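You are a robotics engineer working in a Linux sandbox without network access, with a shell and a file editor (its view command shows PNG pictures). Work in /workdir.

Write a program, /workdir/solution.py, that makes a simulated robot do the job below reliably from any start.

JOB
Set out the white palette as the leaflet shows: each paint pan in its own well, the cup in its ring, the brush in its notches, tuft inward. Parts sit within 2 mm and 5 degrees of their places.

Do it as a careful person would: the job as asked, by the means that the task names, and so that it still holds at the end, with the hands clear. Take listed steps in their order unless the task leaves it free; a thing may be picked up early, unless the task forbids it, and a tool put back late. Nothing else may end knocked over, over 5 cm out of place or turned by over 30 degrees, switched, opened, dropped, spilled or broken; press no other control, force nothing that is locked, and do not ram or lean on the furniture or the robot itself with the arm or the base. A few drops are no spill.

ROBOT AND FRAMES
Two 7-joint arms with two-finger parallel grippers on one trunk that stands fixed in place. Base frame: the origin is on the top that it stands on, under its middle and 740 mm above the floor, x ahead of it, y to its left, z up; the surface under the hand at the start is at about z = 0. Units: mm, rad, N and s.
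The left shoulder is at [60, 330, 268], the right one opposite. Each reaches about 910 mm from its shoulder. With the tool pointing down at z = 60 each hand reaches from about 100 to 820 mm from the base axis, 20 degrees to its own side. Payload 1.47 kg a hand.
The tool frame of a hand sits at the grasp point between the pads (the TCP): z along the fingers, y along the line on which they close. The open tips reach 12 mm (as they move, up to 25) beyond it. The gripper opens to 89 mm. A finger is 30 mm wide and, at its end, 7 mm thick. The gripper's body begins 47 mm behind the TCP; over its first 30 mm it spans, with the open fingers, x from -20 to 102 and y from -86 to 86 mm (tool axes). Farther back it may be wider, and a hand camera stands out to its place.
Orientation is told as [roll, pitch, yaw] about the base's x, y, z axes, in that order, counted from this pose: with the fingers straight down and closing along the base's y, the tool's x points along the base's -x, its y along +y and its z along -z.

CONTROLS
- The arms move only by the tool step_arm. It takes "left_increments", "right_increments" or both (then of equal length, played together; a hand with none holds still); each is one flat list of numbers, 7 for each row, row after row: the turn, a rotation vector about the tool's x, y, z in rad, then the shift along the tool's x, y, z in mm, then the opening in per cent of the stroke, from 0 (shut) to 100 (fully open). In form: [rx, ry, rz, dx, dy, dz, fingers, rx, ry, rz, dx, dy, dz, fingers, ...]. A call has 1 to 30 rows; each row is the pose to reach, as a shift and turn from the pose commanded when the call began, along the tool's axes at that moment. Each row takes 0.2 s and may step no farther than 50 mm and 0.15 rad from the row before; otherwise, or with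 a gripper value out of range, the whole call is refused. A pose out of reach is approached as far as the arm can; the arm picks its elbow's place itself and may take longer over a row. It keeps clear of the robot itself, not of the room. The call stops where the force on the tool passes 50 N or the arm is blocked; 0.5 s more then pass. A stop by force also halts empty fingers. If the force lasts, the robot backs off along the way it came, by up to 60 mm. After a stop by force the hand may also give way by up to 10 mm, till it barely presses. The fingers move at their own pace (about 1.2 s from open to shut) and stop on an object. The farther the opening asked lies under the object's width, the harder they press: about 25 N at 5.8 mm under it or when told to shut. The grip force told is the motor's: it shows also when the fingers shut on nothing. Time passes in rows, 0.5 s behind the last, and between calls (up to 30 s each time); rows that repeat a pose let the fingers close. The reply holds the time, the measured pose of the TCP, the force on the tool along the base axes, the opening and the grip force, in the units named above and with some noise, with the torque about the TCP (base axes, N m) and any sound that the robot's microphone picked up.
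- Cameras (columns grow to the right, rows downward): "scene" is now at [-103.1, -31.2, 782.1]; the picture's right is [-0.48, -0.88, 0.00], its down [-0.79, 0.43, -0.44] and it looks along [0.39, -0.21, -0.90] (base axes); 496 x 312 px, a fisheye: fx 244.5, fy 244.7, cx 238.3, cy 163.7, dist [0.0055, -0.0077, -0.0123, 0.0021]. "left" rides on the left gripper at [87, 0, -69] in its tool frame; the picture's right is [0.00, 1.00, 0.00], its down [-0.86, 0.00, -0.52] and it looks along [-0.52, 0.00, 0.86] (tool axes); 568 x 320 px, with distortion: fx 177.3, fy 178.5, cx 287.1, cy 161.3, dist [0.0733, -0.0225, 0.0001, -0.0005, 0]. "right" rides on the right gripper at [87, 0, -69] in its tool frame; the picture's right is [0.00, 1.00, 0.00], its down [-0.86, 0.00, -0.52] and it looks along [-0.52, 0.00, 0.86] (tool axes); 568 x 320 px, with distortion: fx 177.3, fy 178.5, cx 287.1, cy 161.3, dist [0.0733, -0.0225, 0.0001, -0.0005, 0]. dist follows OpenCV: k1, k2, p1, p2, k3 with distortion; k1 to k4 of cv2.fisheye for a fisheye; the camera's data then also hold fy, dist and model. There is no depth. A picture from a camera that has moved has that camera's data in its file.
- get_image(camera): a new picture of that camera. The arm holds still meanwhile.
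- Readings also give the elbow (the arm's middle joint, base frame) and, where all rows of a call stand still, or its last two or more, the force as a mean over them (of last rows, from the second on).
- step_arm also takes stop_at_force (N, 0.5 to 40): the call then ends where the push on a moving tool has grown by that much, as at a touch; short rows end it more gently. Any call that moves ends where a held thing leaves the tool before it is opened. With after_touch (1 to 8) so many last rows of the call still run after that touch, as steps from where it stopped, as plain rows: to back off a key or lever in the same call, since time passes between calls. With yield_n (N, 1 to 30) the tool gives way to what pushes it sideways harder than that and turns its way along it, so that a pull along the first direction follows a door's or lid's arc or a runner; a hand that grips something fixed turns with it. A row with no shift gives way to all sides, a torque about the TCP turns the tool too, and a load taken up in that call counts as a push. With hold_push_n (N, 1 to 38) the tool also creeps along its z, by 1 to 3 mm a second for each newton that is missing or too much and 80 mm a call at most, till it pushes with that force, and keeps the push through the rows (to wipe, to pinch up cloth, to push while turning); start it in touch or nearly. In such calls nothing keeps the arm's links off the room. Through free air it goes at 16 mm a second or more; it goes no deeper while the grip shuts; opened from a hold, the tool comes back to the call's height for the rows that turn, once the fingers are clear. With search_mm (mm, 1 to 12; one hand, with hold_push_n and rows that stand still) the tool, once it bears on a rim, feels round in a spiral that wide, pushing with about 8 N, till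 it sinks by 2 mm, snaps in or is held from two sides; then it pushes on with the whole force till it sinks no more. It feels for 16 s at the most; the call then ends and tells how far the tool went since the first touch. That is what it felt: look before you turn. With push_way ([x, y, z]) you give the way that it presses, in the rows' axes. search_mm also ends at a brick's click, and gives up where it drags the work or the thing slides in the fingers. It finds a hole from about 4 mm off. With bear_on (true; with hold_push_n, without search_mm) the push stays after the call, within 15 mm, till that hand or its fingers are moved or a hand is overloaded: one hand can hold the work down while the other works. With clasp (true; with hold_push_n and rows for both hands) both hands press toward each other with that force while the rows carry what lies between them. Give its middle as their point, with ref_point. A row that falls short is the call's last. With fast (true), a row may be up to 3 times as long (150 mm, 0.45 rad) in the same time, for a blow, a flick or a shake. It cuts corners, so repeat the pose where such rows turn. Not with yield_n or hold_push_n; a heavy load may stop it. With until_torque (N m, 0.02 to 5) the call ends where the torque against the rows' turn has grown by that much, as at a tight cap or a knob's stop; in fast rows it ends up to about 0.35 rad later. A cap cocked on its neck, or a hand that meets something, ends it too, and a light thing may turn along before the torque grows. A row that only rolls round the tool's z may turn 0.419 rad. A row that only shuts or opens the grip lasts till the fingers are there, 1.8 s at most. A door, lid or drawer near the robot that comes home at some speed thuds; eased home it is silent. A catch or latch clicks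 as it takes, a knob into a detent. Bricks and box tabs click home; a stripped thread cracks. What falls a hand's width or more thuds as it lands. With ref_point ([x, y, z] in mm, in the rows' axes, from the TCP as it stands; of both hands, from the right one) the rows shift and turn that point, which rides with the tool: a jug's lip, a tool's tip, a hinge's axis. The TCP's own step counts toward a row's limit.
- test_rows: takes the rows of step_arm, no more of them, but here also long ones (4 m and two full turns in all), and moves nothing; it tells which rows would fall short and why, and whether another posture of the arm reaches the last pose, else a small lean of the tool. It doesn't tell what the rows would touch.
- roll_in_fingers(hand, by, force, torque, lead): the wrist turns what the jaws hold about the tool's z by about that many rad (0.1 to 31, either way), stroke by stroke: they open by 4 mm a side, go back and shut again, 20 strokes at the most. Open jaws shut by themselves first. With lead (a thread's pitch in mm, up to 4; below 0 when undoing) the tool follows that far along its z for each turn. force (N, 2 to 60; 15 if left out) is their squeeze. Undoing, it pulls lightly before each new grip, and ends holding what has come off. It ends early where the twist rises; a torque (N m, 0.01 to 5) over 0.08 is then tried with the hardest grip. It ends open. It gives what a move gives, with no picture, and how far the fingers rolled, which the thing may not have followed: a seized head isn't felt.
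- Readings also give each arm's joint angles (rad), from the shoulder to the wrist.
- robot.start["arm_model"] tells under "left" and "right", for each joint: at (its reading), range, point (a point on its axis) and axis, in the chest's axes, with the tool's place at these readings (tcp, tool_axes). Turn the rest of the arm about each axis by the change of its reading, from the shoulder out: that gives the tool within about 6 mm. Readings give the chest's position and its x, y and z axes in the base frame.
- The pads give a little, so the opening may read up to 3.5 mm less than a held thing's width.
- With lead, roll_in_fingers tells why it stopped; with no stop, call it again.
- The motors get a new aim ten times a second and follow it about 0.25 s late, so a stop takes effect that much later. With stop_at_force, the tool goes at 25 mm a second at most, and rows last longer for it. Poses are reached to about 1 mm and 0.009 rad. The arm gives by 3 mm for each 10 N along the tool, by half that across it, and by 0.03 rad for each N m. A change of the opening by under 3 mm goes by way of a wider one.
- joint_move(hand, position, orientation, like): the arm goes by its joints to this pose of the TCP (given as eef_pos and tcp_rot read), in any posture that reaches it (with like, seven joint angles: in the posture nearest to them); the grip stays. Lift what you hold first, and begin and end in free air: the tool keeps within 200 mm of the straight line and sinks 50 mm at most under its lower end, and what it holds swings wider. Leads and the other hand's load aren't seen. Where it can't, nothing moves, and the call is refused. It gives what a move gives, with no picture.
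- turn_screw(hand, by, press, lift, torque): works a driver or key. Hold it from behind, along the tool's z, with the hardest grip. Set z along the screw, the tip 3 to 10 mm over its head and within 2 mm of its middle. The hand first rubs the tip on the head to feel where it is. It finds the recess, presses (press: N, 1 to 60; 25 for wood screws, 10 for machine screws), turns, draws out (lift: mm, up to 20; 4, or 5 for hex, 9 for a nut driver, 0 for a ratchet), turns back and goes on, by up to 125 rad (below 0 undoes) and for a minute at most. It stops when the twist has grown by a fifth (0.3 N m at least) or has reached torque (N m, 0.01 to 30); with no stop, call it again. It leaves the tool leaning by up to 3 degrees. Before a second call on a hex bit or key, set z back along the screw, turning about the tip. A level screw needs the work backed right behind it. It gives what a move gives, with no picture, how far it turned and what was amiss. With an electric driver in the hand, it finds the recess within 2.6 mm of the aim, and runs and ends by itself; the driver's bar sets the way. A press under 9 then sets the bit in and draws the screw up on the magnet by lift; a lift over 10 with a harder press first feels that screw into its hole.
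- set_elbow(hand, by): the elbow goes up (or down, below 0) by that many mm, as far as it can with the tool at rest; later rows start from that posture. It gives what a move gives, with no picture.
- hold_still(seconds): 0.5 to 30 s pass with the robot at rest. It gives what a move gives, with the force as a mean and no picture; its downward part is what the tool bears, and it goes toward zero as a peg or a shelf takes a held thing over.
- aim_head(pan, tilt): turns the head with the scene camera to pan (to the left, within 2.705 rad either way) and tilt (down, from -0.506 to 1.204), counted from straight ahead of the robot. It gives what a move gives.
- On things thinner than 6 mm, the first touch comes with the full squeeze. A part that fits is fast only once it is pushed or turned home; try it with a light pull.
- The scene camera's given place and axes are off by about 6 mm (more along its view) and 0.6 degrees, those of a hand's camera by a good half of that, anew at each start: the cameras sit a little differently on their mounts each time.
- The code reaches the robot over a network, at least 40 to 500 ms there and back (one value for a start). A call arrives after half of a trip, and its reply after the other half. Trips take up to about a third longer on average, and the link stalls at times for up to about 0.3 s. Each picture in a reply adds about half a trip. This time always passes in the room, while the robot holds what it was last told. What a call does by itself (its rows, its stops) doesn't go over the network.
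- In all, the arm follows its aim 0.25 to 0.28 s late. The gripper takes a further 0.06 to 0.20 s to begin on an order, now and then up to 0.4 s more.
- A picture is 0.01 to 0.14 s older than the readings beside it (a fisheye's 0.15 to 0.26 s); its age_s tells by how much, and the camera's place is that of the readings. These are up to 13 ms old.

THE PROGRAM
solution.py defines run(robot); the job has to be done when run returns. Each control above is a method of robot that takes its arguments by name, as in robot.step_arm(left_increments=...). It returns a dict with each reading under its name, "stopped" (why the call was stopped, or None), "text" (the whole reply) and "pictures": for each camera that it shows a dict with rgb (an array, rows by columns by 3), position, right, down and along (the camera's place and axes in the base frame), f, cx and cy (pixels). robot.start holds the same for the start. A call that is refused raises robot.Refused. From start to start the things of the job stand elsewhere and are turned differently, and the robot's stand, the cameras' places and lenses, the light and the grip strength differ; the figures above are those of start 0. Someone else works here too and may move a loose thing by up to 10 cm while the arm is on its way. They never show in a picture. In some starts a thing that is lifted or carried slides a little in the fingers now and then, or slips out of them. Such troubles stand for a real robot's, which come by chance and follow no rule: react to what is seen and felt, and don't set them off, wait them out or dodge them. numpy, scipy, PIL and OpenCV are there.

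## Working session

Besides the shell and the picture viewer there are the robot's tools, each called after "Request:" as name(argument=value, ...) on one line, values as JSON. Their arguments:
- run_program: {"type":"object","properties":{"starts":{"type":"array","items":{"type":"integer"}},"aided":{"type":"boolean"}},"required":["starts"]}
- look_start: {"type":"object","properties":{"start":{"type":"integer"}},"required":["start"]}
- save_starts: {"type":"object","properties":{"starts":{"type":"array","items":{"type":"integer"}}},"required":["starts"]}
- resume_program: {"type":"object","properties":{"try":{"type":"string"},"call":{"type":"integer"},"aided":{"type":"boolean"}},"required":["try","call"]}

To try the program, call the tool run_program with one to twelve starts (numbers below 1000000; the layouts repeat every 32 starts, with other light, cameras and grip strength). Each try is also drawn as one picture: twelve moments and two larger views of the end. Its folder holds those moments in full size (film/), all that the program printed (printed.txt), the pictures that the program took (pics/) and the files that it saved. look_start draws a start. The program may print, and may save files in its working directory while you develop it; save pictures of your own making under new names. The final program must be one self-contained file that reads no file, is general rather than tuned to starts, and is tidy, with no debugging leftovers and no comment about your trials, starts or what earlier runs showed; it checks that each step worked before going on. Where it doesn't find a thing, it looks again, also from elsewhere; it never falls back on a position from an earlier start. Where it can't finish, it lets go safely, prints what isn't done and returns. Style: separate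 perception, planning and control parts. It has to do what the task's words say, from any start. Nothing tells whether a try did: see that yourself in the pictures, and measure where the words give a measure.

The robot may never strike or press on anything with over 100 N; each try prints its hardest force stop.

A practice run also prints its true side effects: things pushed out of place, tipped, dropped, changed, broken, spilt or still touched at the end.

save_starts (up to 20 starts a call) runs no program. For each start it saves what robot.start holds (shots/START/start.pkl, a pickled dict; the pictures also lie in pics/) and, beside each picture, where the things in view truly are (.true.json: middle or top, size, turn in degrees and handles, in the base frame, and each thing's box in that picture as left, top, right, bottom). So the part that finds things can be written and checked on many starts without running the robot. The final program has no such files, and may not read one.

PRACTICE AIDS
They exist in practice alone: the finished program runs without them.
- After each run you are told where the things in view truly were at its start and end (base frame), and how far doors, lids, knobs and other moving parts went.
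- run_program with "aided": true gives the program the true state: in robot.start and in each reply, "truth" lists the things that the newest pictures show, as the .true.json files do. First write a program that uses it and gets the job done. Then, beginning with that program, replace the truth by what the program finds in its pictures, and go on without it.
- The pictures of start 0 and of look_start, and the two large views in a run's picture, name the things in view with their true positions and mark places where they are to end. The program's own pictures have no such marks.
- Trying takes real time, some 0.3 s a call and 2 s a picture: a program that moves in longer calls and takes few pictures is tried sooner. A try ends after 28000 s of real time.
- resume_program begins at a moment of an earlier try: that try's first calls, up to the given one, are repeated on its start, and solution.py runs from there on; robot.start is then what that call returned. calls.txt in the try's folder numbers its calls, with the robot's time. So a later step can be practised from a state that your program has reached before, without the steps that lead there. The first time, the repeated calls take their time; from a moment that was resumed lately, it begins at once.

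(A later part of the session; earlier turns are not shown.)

```bash
cd /workdir; cat src/p0_job.py src/p1*.py
```

```text
"""Sets out the watercolour palette as its leaflet shows.

Lengths are in mm and poses are 4x4 matrices. Joint angles are in rad, other angles in degrees.
"""
import contextlib
import copy
import functools
import itertools
from dataclasses import dataclass, field, replace

import cv2
import numpy as np
from numpy.linalg import inv, norm
from scipy import ndimage, optimize, special
from scipy.sparse.csgraph import dijkstra
from scipy.spatial.distance import cdist
from scipy.spatial.transform import Rotation


# ======================================================================================
# Geometry and the job
# ======================================================================================

def pose(x=0.0, y=0.0, z=0.0, yaw=0.0, pitch=0.0):
    matrix = np.eye(4)
    matrix[:3, :3] = Rotation.from_euler("ZY", [yaw, pitch], degrees=True).as_matrix()
    matrix[:3, 3] = x, y, z
    return matrix


def twist(shift, turn):
    """The pose made of a shift and a rotation vector in rad."""
    matrix = np.eye(4)
    matrix[:3, :3] = Rotation.from_rotvec(turn).as_matrix()
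    matrix[:3, 3] = shift
    return matrix


def carry(frame, points):
    return np.asarray(points, float) @ frame[:3, :3].T + frame[:3, 3]


def raised(frame, height):
    return pose(z=height) @ frame


def yaw_of(frame):
    return np.degrees(np.arctan2(frame[1, 0], frame[0, 0]))


def tilt_of(frame):
    return np.degrees(np.arccos(np.clip(frame[2, 2], -1, 1)))


def apart(a, b):
    """Level distance between two poses."""
    return norm(a[:2, 3] - b[:2, 3])


def unit(vectors):
    return vectors / (norm(vectors, axis=-1, keepdims=True) + 1e-12)


def box(length, width, low, high, x=0.0, y=0.0):
    return np.array([(x + i * length / 2, y + j * width / 2, z)
                     for z in (low, high) for i in (-1, 1) for j in (-1, 1)])


def drum(radius, *heights, count=28):
    angles = np.arange(count) * 2 * np.pi / count
    return np.array([(radius * np.cos(a), radius * np.sin(a), z) for z in heights for a in angles])


def spindle(*sections):
    """Points on a round body along x, from its (x, radius) sections."""
    return np.vstack([drum(radius, x, count=12)[:, [2, 0, 1]] for x, radius in sections])


@dataclass(eq=False)
class Kind:
    """The shape of a sort of part and the ways to hold it, in the part's own frame."""
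    layers: list        # convex patches of one colour each, in the order in which they are drawn
    shape: np.ndarray   # corners of its convex hull
    balls: np.ndarray   # spheres (x, y, z, radius) that cover it
    grips: list         # (yaw of the tool, width between the pads)
    alike: list         # yaws that leave the part as it was
    grip_x: float       # where along x it is held
    tips: float         # height of the fingertips in a grip
    top: float
    lying: float = 0.0      # height of its origin when it lies on a flat surface
    sink: float = 0.0       # depth of its seat in the palette
    leeway: tuple = None    # by how much it may be seen off its place: along x, along y, and turned
    shading: float = 1.0    # how far brightness counts beside hue when it is matched to a picture
    rolled: "Kind" = None   # what a toppled part is after the quarter turn that brings its +x side up
    roll: np.ndarray = None     # its frame before that turn, given in the frame after it

    def body(self, frame):
        return carry(frame, self.shape)

    @property
    def upright(self):
        return self.rolled.upright if self.rolled else self


PAN = Kind(layers=[box(19, 30, 0, 10.5), box(19, 30, 10.5, 10.5), box(16.6, 27.6, 10.5, 11)],
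           shape=box(19, 30, 0, 11), balls=np.array([[0, -6, 5, 14], [0, 6, 5, 14]]),
           grips=[(90, 19), (0, 30)], alike=[0, 180],
           grip_x=0, tips=5.5, top=10.5, sink=4, leeway=(1.8, 1.8, 7))
CUP = Kind(layers=[drum(20, 26, 34), drum(20, 34), drum(17.8, 34)],
           shape=drum(20, 0, 34), balls=np.array([[0, 0, 17, 26]]),
           grips=[(0, 40)], alike=list(range(0, 360, 30)),
           grip_x=0, tips=14, top=34, sink=5, leeway=(2.2, 2.2, 7), shading=0.2)
BRUSH = Kind(layers=[spindle((56, 3.2), (64, 3.8), (79.5, 0.4)),
                     spindle((-79.5, 2.2), (-62.5, 4.5), (36, 4.5)), spindle((36, 4.5), (56, 3.3))],
             shape=spindle((-79.5, 2.2), (-62.5, 4.5), (64, 4.5), (79.5, 0.4)),
             balls=np.array([[x, 0, 0, 8] for x in range(-75, 76, 15)]),
             grips=[(0, 9), (180, 9)], alike=[0],
             grip_x=-12, tips=-7, top=4.5, lying=4.5, sink=6.5, leeway=(1.05, 1.6, 3), shading=0.15)
HANDLE_MIDDLE = -21.0
END_FOR_END = pose(2 * HANDLE_MIDDLE, yaw=180)


def toppled(shape, faces, tips, rolled, yaw=0):
    """The kind of a part that has fallen over; faces are the patches of it that may differ in colour."""
    depth, width, height = np.ptp(shape, axis=0).round()
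    ball = [0, 0, height / 2, norm(shape - [0, 0, height / 2], axis=1).max()]
    return Kind(layers=[shape, *faces], shape=shape, balls=np.array([ball]),
                grips=[(0, width), (180, width), (90, depth), (270, depth)], alike=[0],
                grip_x=0, tips=tips, top=height, shading=rolled.shading,
                rolled=rolled, roll=pose(yaw=yaw) @ pose(height / 2, 0, depth / 2, pitch=-90))


def toppled_pan(depth, width, height, rolled, yaw=0):
    return toppled(box(depth, width, 0, height), [box(depth, width, height, height)], max(height - 13, 5), rolled, yaw)


def lying_drum(radius, *ends):
    return drum(radius, *ends)[:, [2, 0, 1]] + [0, 0, 20]


# A pan on its side or its end has the paint toward +x, and a cup on its side the mouth.
PAN_ON_SIDE = toppled_pan(11, 30, 19, PAN)
PAN_ON_END = toppled_pan(11, 19, 30, PAN, 90)
PAN_UPTURNED = toppled_pan(19, 30, 11, PAN_ON_SIDE)
TOPPLED_PANS = [PAN_UPTURNED, PAN_ON_SIDE, PAN_ON_END]
CUP_ON_SIDE = toppled(lying_drum(20, -17, 17), [lying_drum(17.8, -17), lying_drum(17.8, 17)], 12, CUP)
CUP_UPTURNED = toppled(CUP.shape, [drum(17.8, 34)], 12, CUP_ON_SIDE)

# Colours in a picture that is balanced on the table; the paints stand in the leaflet's order.
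TABLE_COLOUR = np.array([82.0, 104.0, 94.0])
WHITE = np.array([215.0, 220.0, 222.0])
PAINTS = {"yellow": (217, 197, 54), "orange": (222, 108, 56), "red": (189, 62, 64),
          "pink": (220, 122, 168), "purple": (114, 76, 168), "blue": (64, 80, 176),
          "teal": (63, 164, 179), "green": (80, 147, 83), "beige": (200, 172, 126),
          "brown": (97, 65, 55), "grey": (130, 137, 148), "black": (58, 59, 62)}

# The palette's frame lies under its middle, with x toward the ring and y toward the notches.
PLATE_LENGTH, PLATE_WIDTH, PLATE_TOP = 270.0, 150.0, 16.0
WELL_SIZE, PAINT_SIZE = (20.3, 31.3), (16.6, 27.6)
MIXING_WELL = (90.0, 50.0, PLATE_TOP, 68.4, 34.4)
PALETTE_BODY = [box(PLATE_LENGTH, PLATE_WIDTH, 0, PLATE_TOP),
                box(8, 22, 0, 30, -90, 52), box(8, 22, 0, 30, -20, 52),
                drum(25, 0, 21) + [103, -26, 0]]
PLACES = {name: pose(-112 + 33 * (i % 6), -50 * (i // 6), 12) for i, name in enumerate(PAINTS)}
PLACES.update(cup=pose(103, -26, 16), brush=pose(-43, 52, 28))
# The brush starts on a rest, given here in the brush's frame.
REST_HEIGHT = 15.0
REST_BODY = box(92, 29, -REST_HEIGHT, 2.5, x=-14.5)
KINDS = {**dict.fromkeys(PAINTS, PAN), "cup": CUP, "brush": BRUSH}

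HANDS = ("left", "right")
CAMERA_MOUNT = np.array([87.0, 0.0, -69.0])
CAMERA_SLANT = 31.1
TOOL_DOWN = np.diag([-1.0, 1.0, -1.0, 1.0])
STROKE = 89.0


def tip_depth(opening):
    """How far the fingertips reach beyond the TCP."""
    return np.interp(opening, [0, 8, 20, 30, 36, 45, 62, 89],
                     [24.6, 25.1, 25.3, 24.9, 24.6, 23.7, 20.8, 12.2])


def turned_like(kind, found, wanted):
    """Of the poses that a part's symmetry makes the same, the one nearest to the wanted one."""
    yaw = yaw_of(inv(found) @ wanted)
    period = 360 / len(kind.alike)
    return found @ pose(yaw=yaw if kind is CUP else period * round(yaw / period))


def squared(held, meant):
    """A part's pose in the tool's frame after the pads have centred it and turned it square."""
    square = meant.copy()
    square[[0, 2], 3] = held[[0, 2], 3]
    return square


def difference(a, b):
    """Distance and angle between two poses."""
    offset = inv(a) @ b
    return norm(offset[:3, 3]), np.degrees(Rotation.from_matrix(offset[:3, :3]).magnitude())


def is_near(a, b, distance, angle):
    return all(np.less(difference(a, b), (distance, angle)))


# ======================================================================================
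# Perception
# ======================================================================================

# A lens holds a camera's corrections: shift, turn, share of the focal length, centre.
LENS_SPREAD = np.array([3, 3, 7, 0.007, 0.007, 0.007, 0.01, 2, 2])


def finger_blocks(opening):
    """Convex blocks that cover both fingers, in the tool's frame."""
    inner, tip = opening / 2, tip_depth(opening)
    blocks = [box(30, 8, tip - 20, tip, y=inner + 4), box(32, 13, tip - 62, tip - 18, y=inner + 6.5),
              np.vstack([box(38, 16, tip - 62, tip - 44, y=inner + 11), box(38, 56, -88, -78, y=inner / 2 + 34)])]
    return blocks + [block * [1, -1, 1] for block in blocks]


class View:
    """A picture with its camera; for a hand's camera also the tool's pose, its opening and its load."""

    def __init__(self, picture, lens=None, tool=None, opening=None, load=()):
        self.picture = picture
        self.rgb = picture["rgb"].astype(np.float32)
        self.axes = np.array([picture["right"], picture["down"], picture["along"]])
        self.origin = np.array(picture["position"])
        self.lens = np.zeros(len(LENS_SPREAD)) if lens is None else lens
        self.tool, self.load = tool, list(load)
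        self.palette = None     # its pose, if this view gave it
        self.hidden = np.zeros(self.rgb.shape[:2], bool)
        if tool is not None:
            self.hidden = self.cover([carry(tool, block) for block in finger_blocks(opening)], 2)
            self.hidden[-20:] = True

    def seen_in(self, frame):
        """The same view with its camera's place given in another frame."""
        view = copy.copy(self)
        view.origin, view.axes = carry(inv(frame), self.origin), self.axes @ frame[:3, :3]
        return view

    def rays(self, points, lens=None):
        """Points in the camera's frame."""
        lens = self.lens if lens is None else lens
        local = (np.asarray(points, float) - self.origin) @ self.axes.T - lens[:3]
        return local @ Rotation.from_rotvec(lens[3:6]).as_matrix()

    def optics(self, lens=None):
        lens = self.lens if lens is None else lens
        picture = self.picture
        return (np.array([picture["f"], picture["fy"]]) * (1 + lens[6]),
                np.array([picture["cx"], picture["cy"]]) + lens[7:9])

    def project(self, points, lens=None):
        """Pixels of points; those behind the camera land far outside the picture."""
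        ray, k = self.rays(points, lens), self.picture["dist"]
        if self.picture["model"] == "fisheye":
            angle = np.arctan2(norm(ray[..., :2], axis=-1, keepdims=True), ray[..., 2:])
            flat = unit(ray[..., :2]) * angle * np.polyval([*k[3::-1], 1], np.minimum(angle, 1.3) ** 2)
        else:
            flat = ray[..., :2] / np.maximum(ray[..., 2:], 1.0)
            square = np.minimum((flat ** 2).sum(-1, keepdims=True), 3.2)
            skew = np.array([k[3], k[2]])
            flat = flat * (np.polyval([k[4], k[1], k[0], 1], square) + 2 * (flat @ skew)[..., None]) + square * skew
        focal, centre = self.optics(lens)
        return flat * focal + centre

    def straighten(self, pixels):
        """Where a pinhole camera would show these pixels of a hand's camera."""
        focal, centre = self.optics()
        flat = ((pixels - centre) / focal)[:, None]
        return cv2.undistortPoints(flat, np.eye(3), np.asarray(self.picture["dist"], float))[:, 0] * focal[0]

    def pinhole(self, points):
        ray = self.rays(points)
        return ray[:, :2] / np.maximum(ray[:, 2:], 1.0) * self.optics()[0][0]

    def cover(self, bodies, margin=0):
        """Mask of the pixels that convex bodies cover."""
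        mask = np.zeros(self.rgb.shape[:2], np.uint8)
        for body in bodies:
            corners = np.clip(self.project(body), -3000, 3000).round().astype(np.int32)
            cv2.fillConvexPoly(mask, cv2.convexHull(corners), 1)
        return cv2.dilate(mask, cv2.getStructuringElement(cv2.MORPH_ELLIPSE, (2 * margin + 1,) * 2)) > 0

    def sample(self, image, points):
        """An image's values at a grid of points; zero outside the picture."""
        pixels = np.clip(self.project(points), -9, 9999).astype(np.float32)
        return cv2.remap(image.astype(np.float32), pixels[..., 0], pixels[..., 1], cv2.INTER_LINEAR)

    def shows(self, points):
        return self.sample(~self.hidden, np.reshape(points, (1, -1, 3)))[0] > 0.99

    def table_share(self, points):
        return self.sample(self.table, np.reshape(points, (1, -1, 3))).mean()

    def shows_bare(self, corners):
        """Whether an area of the table is bare, as far as the fingers and their load leave it in sight."""
        area = self.cover([corners], 2) & ~self.hidden & ~self.cover(self.load, 4)
        return self.table[area].sum() >= 0.8 * area.sum()

    def surroundings(self, reach, cell):
        """A grid over the table below the camera."""
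        return Grid(self.origin[:2] - reach, self.origin[:2] + reach, cell)

    def range_to(self, frame):
        return norm(frame[:3, 3] - self.origin)

    def table(self):
        """Mask of the bare green table."""
        level = np.log(cv2.GaussianBlur(self.rgb, (0, 0), 1.0) + 4)
        green = level[..., 1] - (level[..., 0] + level[..., 2]) / 2
        warmth = level[..., 0] - level[..., 2]
        mask = (green > 0.085) & (green < 0.27) & (level[..., 1] > np.log(26)) & ~self.hidden
        return mask & (abs(warmth - np.median(warmth[mask])) < 0.13) if mask.any() else mask

    def balanced(self):
        """The picture with its colour cast and exposure taken out by the table's colour."""
        return self.rgb * TABLE_COLOUR / np.median(self.rgb[self.table], axis=0) if self.table.any() else self.rgb

    def white(self):
        """Mask of what is bright and colourless."""
        colours = self.balanced
        return (colours.min(axis=2) > 125) & (np.ptp(colours, axis=2) < 0.16 * colours.max(axis=2)) & ~self.hidden

    def white_warmth(self):
        return np.median(tone(self.balanced[self.white])[:, 1]) if self.white.any() else 0.0

    def paleness(self):
        return np.log(cv2.GaussianBlur(self.balanced.min(axis=2), (0, 0), 0.5) + 15)

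    def spline(self):
        return ndimage.spline_filter(self.rgb.mean(axis=2, dtype=float))


class Grid:
    """A level grid of points over the table: rows along x, columns along y."""

    def __init__(self, low, high, cell):
        self.low, self.cell = np.array(low, float), cell
        self.xy = np.stack(np.meshgrid(*[np.arange(a, b, cell) for a, b in zip(low, high)], indexing="ij"), -1)
        self.shape = self.xy.shape[:2]

    def at(self, height):
        return np.dstack([self.xy, np.full(self.shape, height)])

    def read(self, values, points):
        """The values of the cells under points."""
        cells = np.clip(((points[..., :2] - self.low) / self.cell).round().astype(int), 0, np.array(self.shape) - 1)
        return values[cells[..., 0], cells[..., 1]]

    def footprint(self, body, margin=0.0):
        mask = np.zeros(self.shape, np.uint8)
        corners = cv2.convexHull(((body[:, :2] - self.low) / self.cell)[:, ::-1].round().astype(np.int32))
        cv2.fillConvexPoly(mask, corners, 1)
        cv2.polylines(mask, [corners], True, 1, 1 + 2 * round(margin / self.cell))
        return mask > 0


# ---- Parts ---------------------------------------------------------------------------

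ON_SURFACE = (8, 8, 0, 0, 0, 25)
AT_ANY_HEIGHT = (8, 8, 10, 0, 0, 25)
AT_ANY_SLOPE = (8, 8, 20, 0, 15, 25)


@dataclass
class Fit:
    pose: np.ndarray
    colours: np.ndarray     # of the kind's layers
    score: float            # share of the patch's contrast that the shape explains

    @property
    def tone(self):
        """Of the last layer: a pan's paint, the brush's ferrule."""
        return tone(self.colours[-1])


def weigh(kind, differences):
    return differences - (1 - kind.shading) * differences.mean(axis=1, keepdims=True)


class Patch:
    """The pixels of a view on and around a part, and the background behind it."""

    def __init__(self, view, kind, frame, blur, band, masked):
        self.view = view
        bodies = [carry(frame, layer) for layer in kind.layers]
        usable = ~(view.hidden | view.cover(masked, 1))
        body = view.cover(bodies, band - 1)
        rows, columns = np.nonzero(view.cover(bodies, band) & usable)
        image = cv2.GaussianBlur(view.balanced, (0, 0), blur) if blur else view.balanced
        outside = (usable & ~body).astype(np.float32)
        spread = cv2.GaussianBlur(np.dstack([image * outside[..., None], outside]), (0, 0), 3)[rows, columns]
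        self.seen = image[rows, columns]
        self.background = (spread[:, :3] + 1e-3 * TABLE_COLOUR) / (spread[:, 3:] + 1e-3)
        self.size = len(rows)
        self.pixels = view.straighten(np.c_[columns, rows].astype(float)) if self.size else None

    def match(self, kind, frame, softness):
        """Draws the part with the colours that fit best; gives what is left over, and the colours."""
        shares = np.ones((self.size, 1))
        for layer in kind.layers:
            corners = self.view.pinhole(carry(frame, layer))
            corners = corners[cv2.convexHull(corners.astype(np.float32), returnPoints=False)[:, 0]]
            inward = unit(np.roll(corners, -1, axis=0) - corners) @ [[0, 1], [-1, 0]]
            depth = (self.pixels @ inward.T - (corners * inward).sum(1)).min(axis=1, keepdims=True)
            covered = special.ndtr(depth / softness)
            shares = np.hstack([shares * (1 - covered), covered])
        wanted = self.seen - shares[:, :1] * self.background
        expected = np.outer(np.arange(shares.shape[1]) > 0, 0.75 * WHITE)
        colours = np.linalg.solve(shares.T @ shares + 0.1 * np.eye(len(expected)), shares.T @ wanted + 0.1 * expected)
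        return weigh(kind, wanted - shares @ colours), colours[1:]


def fit_part(kind, views, guess, spread=ON_SURFACE, axes=None, masked=(), rough=True):
    """Moves a part's pose until its drawing matches the views; None if they don't show it.

    spread tells how far it may shift along and turn about the axes (its own, unless given).
    """
    spread = np.array(spread, float)
    spread[3] *= kind is not BRUSH
    spread[5] *= kind is not CUP
    free = np.flatnonzero(spread)
    pivot = guess.copy()
    pivot[:3, :3] = (guess if axes is None else axes)[:3, :3]
    pivot[:3, 3] = carry(guess, [0, 0, kind.top])
    hold = inv(pivot) @ guess

    def placed(x):
        change = np.zeros(6)
        change[free] = x[:-1]
        return pivot @ twist(change[:3], np.radians(change[3:])) @ hold

    def errors(x):
        frame = placed(x)
        left = [patch.match(kind, frame, np.hypot(x[-1], blur))[0].ravel() / 12 for patch in patches]
        return np.concatenate(left + [x[:-1] / spread[free], [(x[-1] - 0.9) * 4]])

    x = np.r_[np.zeros(len(free)), 0.9]
    for blur, band in [(2.0, 7), (0.8, 4), (0, 3)][0 if rough else 1:]:
        patches = [Patch(view, kind, placed(x), blur, band, masked) for view in views]
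        patches = [patch for patch in patches if patch.size > 40]
        if not patches:
            return None
        slopes = lambda x: optimize.approx_fprime(x, errors, 0.02)
        x = optimize.least_squares(errors, x, slopes, loss="soft_l1", ftol=1e-3, max_nfev=12).x
    matches = [patch.match(kind, placed(x), abs(x[-1])) for patch in patches]
    left = sum((rest ** 2).sum() for rest, _ in matches)
    contrast = sum((weigh(kind, patch.seen - patch.background) ** 2).sum() for patch in patches)
    return Fit(placed(x), np.median([colours for _, colours in matches], axis=0), 1 - left / contrast)


def tone(rgb):
    """Lightness, warmth and greenness of colours, scaled so that distances tell paints apart."""
    red, green, blue = np.moveaxis(np.log(np.maximum(rgb, 0) + 15), -1, 0)
    return np.stack([(red + green + blue) / 4, red - blue, 2 * green - red - blue], -1).astype(np.float32)


PAINT_TONES = tone(np.array(list(PAINTS.values())))


def is_cup_blue(colours):
    tones = tone(colours)
    return (tones[..., 1] < -0.3) & (abs(tones[..., 2]) < 0.27)


def is_handle_red(colours):
    tones = tone(colours)
    return (tones[..., 1] > 0.15) & (tones[..., 2] < -0.3)


def blobs(grid, mask, least_area):
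    """Centre, direction, length and width of each connected region of a mask."""
    labels, _ = ndimage.label(mask)
    for label, window in enumerate(ndimage.find_objects(labels), 1):
        cells = grid.xy[window][labels[window] == label]
        if len(cells) * grid.cell ** 2 >= least_area:
            centre = cells.mean(axis=0)
            _, sizes, (along, _) = np.linalg.svd(cells - centre, full_matrices=False)
            yield centre, along, *(sizes * np.sqrt(12 / len(cells)))


def suggest_pans(view, grid, height):
    """Poses of patches that have a paint's colour and about its size."""
    points = grid.at(height + PAN.top)
    tones = tone(view.sample(cv2.GaussianBlur(view.balanced, (0, 0), 0.6), points))
    references = np.vstack([PAINT_TONES, tone(np.array([TABLE_COLOUR * 0.6, TABLE_COLOUR, TABLE_COLOUR * 1.5, WHITE]))])
    nearest = np.argmin([((tones - reference) ** 2).sum(-1) for reference in references], axis=0)
    nearest[view.sample(~view.hidden, points) < 0.99] = -1
    if height:
        nearest[(nearest == list(PAINTS).index("grey")) & ~is_bluish(tones, [view])] = -1
    found = []
    for index in range(len(PAINTS)):
        mask = ndimage.binary_opening(nearest == index, np.ones((4, 4)))
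        found += [pose(*centre, height, np.degrees(np.arctan2(along[1], along[0])) + 90)
                  for centre, along, length, width in blobs(grid, mask, 150) if 16 < length < 48 and width < 36]
    return found


def suggest_cups(view, grid, height):
    """Poses of blue rings as wide as the cup's rim."""
    tones = tone(view.sample(view.balanced, grid.at(height + CUP.top)))
    blue = np.clip(-tones[..., 1] - 0.15, 0, 0.25)
    radius = norm(np.indices((25, 25)) - 12, axis=0) * grid.cell
    rim, inside = (radius > 17) & (radius < 21), radius < 13
    score = cv2.filter2D(blue, -1, (rim / rim.sum() - inside / inside.sum()).astype(np.float32))
    peaks = (score == ndimage.maximum_filter(score, 21)) & (score > 0.06)
    return [pose(*xy, height) for xy in grid.xy[peaks][np.argsort(-score[peaks])[:3]]]


def best_matches(grid, image, size, kernel, least):
    """Places and yaws at which a kernel, a function of offsets up to a size, fits an image best; the best first."""
    half = round(size / grid.cell)
    offsets = (np.indices((2 * half + 1,) * 2).transpose(1, 2, 0) - half) * grid.cell
    yaws = np.arange(0, 180, 3)
    kernels = [kernel(*abs(offsets @ pose(yaw=yaw)[:2, :2]).transpose(2, 0, 1)) for yaw in yaws]
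    scores = [cv2.filter2D(image, -1, (weights / abs(weights).sum()).astype(np.float32), borderType=cv2.BORDER_CONSTANT)
              for weights in kernels]
    best = np.max(scores, axis=0)
    best += np.linspace(0, 1e-4, best.size).reshape(best.shape)     # breaks ties
    peaks = (best == ndimage.maximum_filter(best, 25)) & (best > least)
    found = zip(best[peaks], grid.xy[peaks], yaws[np.argmax(scores, axis=0)[peaks]])
    return [pose(*xy, 0, yaw) for _, xy, yaw in sorted(found, key=lambda peak: -peak[0])]


def suggest_brushes(view, grid, height):
    """Poses of slim red bars as long as the handle, each way round."""
    def kernel(along, across):
        handle, surround = (along < 56) & (across < 3), (along < 72) & (across < 13) & ((along > 60) | (across > 7))
        return handle / handle.sum() - surround / surround.sum()

    red = is_handle_red(view.sample(view.balanced, grid.at(height))).astype(np.float32)
    bars = [bar @ pose(-HANDLE_MIDDLE, 0, height) for bar in best_matches(grid, red, 74, kernel, 0.27)[:2]]
    return bars + [bar @ END_FOR_END for bar in bars]


def seam_contrast(kind, view, places, yaw):
    """How well a view shows, at each of some places, a box with a bright top and a dark seam round it; 1 at best."""
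    x, y, z = kind.shape.max(axis=0)
    levels = []
    for margin in (-2.0, 2.2):
        points = [point for share in (-0.7, -0.25, 0.25, 0.7) for sign in (-1, 1)
                  for point in [(sign * (x + margin), share * y, z), (share * x, sign * (y + margin), z)]]
        levels.append(view.sample(view.paleness, places[:, None] + carry(pose(yaw=yaw), points)))
    return np.clip((levels[0] - levels[1]) / 0.1, -2, 1).mean(axis=1)


def suggest_toppled(kind, views, places):
    """How well all views show a toppled pan at the best of some places, and its pose."""
    yaws = range(0, 180, 12)
    scores = np.mean([[seam_contrast(kind, view, places, yaw) for yaw in yaws] for view in views], axis=0)
    turn, place = np.unravel_index(scores.argmax(), scores.shape)
    return scores.max(), pose(*places[place], yaws[turn])


def paint_ahead(kind, views, frame):
    """Of the two poses of a toppled pan that look alike from above, the one with the darker side toward +x."""
    def paleness(turned):
        view = max(views, key=lambda view: unit(view.origin - turned[:3, 3]) @ turned[:3, 0])
        points = box(0, 8, 0.35 * kind.top, 0.65 * kind.top, x=kind.shape[:, 0].max())
        return np.median(view.sample(view.paleness, carry(turned, points)[None]))

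    return min(frame, frame @ pose(yaw=180), key=paleness)


def suggest_blue_lumps(view, grid):
    """Places of patches that have the cup's colour and about its size."""
    mask = ndimage.binary_opening(is_cup_blue(view.sample(view.balanced, grid.at(CUP.top / 2))), np.ones((3, 3)))
    return [pose(*centre) for centre, _, length, _ in blobs(grid, mask, 600) if length < 80]


def fit_toppled_cup(views, places, spread):
    """The kind and the fit of a cup, on its side or upturned, at the bluest of some places; (None, None) for none."""
    core = places[:, None] + box(20, 20, 12, 26)
    shares = np.mean([is_cup_blue(view.sample(view.balanced, core)).mean(axis=1) for view in views], axis=0)
    place = np.median(places[shares > shares.max() - 0.03], axis=0)
    guesses = [(CUP_UPTURNED, 0)] + [(CUP_ON_SIDE, yaw) for yaw in (0, 45, 90, 135)]
    fits = [(kind, fit_part(kind, views, pose(*place, yaw), spread)) for kind, yaw in guesses if shares.max() > 0.6]
    debug('cup fits', shares.max(), place, [fit and (float(round(fit.score, 3)), fit.pose[:3, 3], round(yaw_of(fit.pose))) for _, fit in fits])
    return max(((kind, fit) for kind, fit in fits if fit), key=lambda pair: pair[1].score, default=(None, None))


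def mouth_ahead(views, frame):
    """Of the two poses of a cup on its side, the one with the mouth toward +x, judged by the end best seen."""
    view, turned = max(itertools.product(views, (frame, frame @ pose(yaw=180))),
                       key=lambda pair: unit(pair[0].origin - carry(pair[1], [17, 0, 20])) @ pair[1][:3, 0])
    is_bottom = is_cup_blue(view.sample(view.balanced, carry(turned, lying_drum(8, 17))[None])).mean() > 0.6
    return turned @ pose(yaw=180 * is_bottom)


SUGGEST = {PAN: suggest_pans, CUP: suggest_cups, BRUSH: suggest_brushes}


def paint_distances(tones):
    """How far a tone is from each paint, allowing for cameras that show colours paler or more vivid."""
    distances = [norm(PAINT_TONES * [1, vivid, vivid] - tones, axis=1) for vivid in (0.8, 1.0, 1.2, 1.4)]
    return dict(zip(PAINTS, np.min(distances, axis=0)))


def nearest_paint(tones):
    return min(paint_distances(tones).items(), key=lambda item: item[1])[0]


def could_be(name, fit):
    """Whether no other paint is much nearer to the colour seen."""
    distances = paint_distances(fit.tone)
    return name not in PAINTS or distances[name] < min(distances.values()) + 0.15


def is_bluish(tones, views):
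    """Grey paint is a little bluer than the white plate, which tells it from shadows and empty wells."""
    return tones[..., 1] < np.median([view.white_warmth for view in views]) - 0.035


def is_handle(fit):
    """Whether a fitted brush lies on the handle, whichever way round."""
    return fit.score > 0.7 and is_handle_red(fit.colours[1])


def is_convincing(kind, fit, on_plate=()):
    """Whether a fitted shape has the colours of its kind; on_plate are its views if it lies on the palette."""
    if fit is None or fit.score < 0.6:
        return False
    if kind is PAN:
        _, rim, paint = fit.colours
        name = nearest_paint(fit.tone)
        if paint_distances(fit.tone)[name] > 0.48:
            return False
        if on_plate:
            return name != "grey" or is_bluish(fit.tone, on_plate)
        if name in ("grey", "black") and (paint.max() > min(rim.min() - 25, 175) or norm(fit.tone[1:]) > 0.22):
            return False
        return 70 < rim.min() and rim.max() < 380 and np.ptp(rim) < 0.22 * rim.max()
    if kind in (CUP_ON_SIDE, CUP_UPTURNED):
        return fit.score > 0.75 and is_cup_blue(fit.colours[-1 if kind is CUP_UPTURNED else 0])
    if kind is CUP:
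        _, rim, inside = tone(fit.colours)
        return fit.colours[1].min() > 40 and rim[1] < min(-0.25, inside[1] - 0.15) and abs(inside[2]) < 0.2
    return is_handle_red(fit.colours[1]) and fit.tone[1] > 0.2 and fit.tone[2] > -0.05
```

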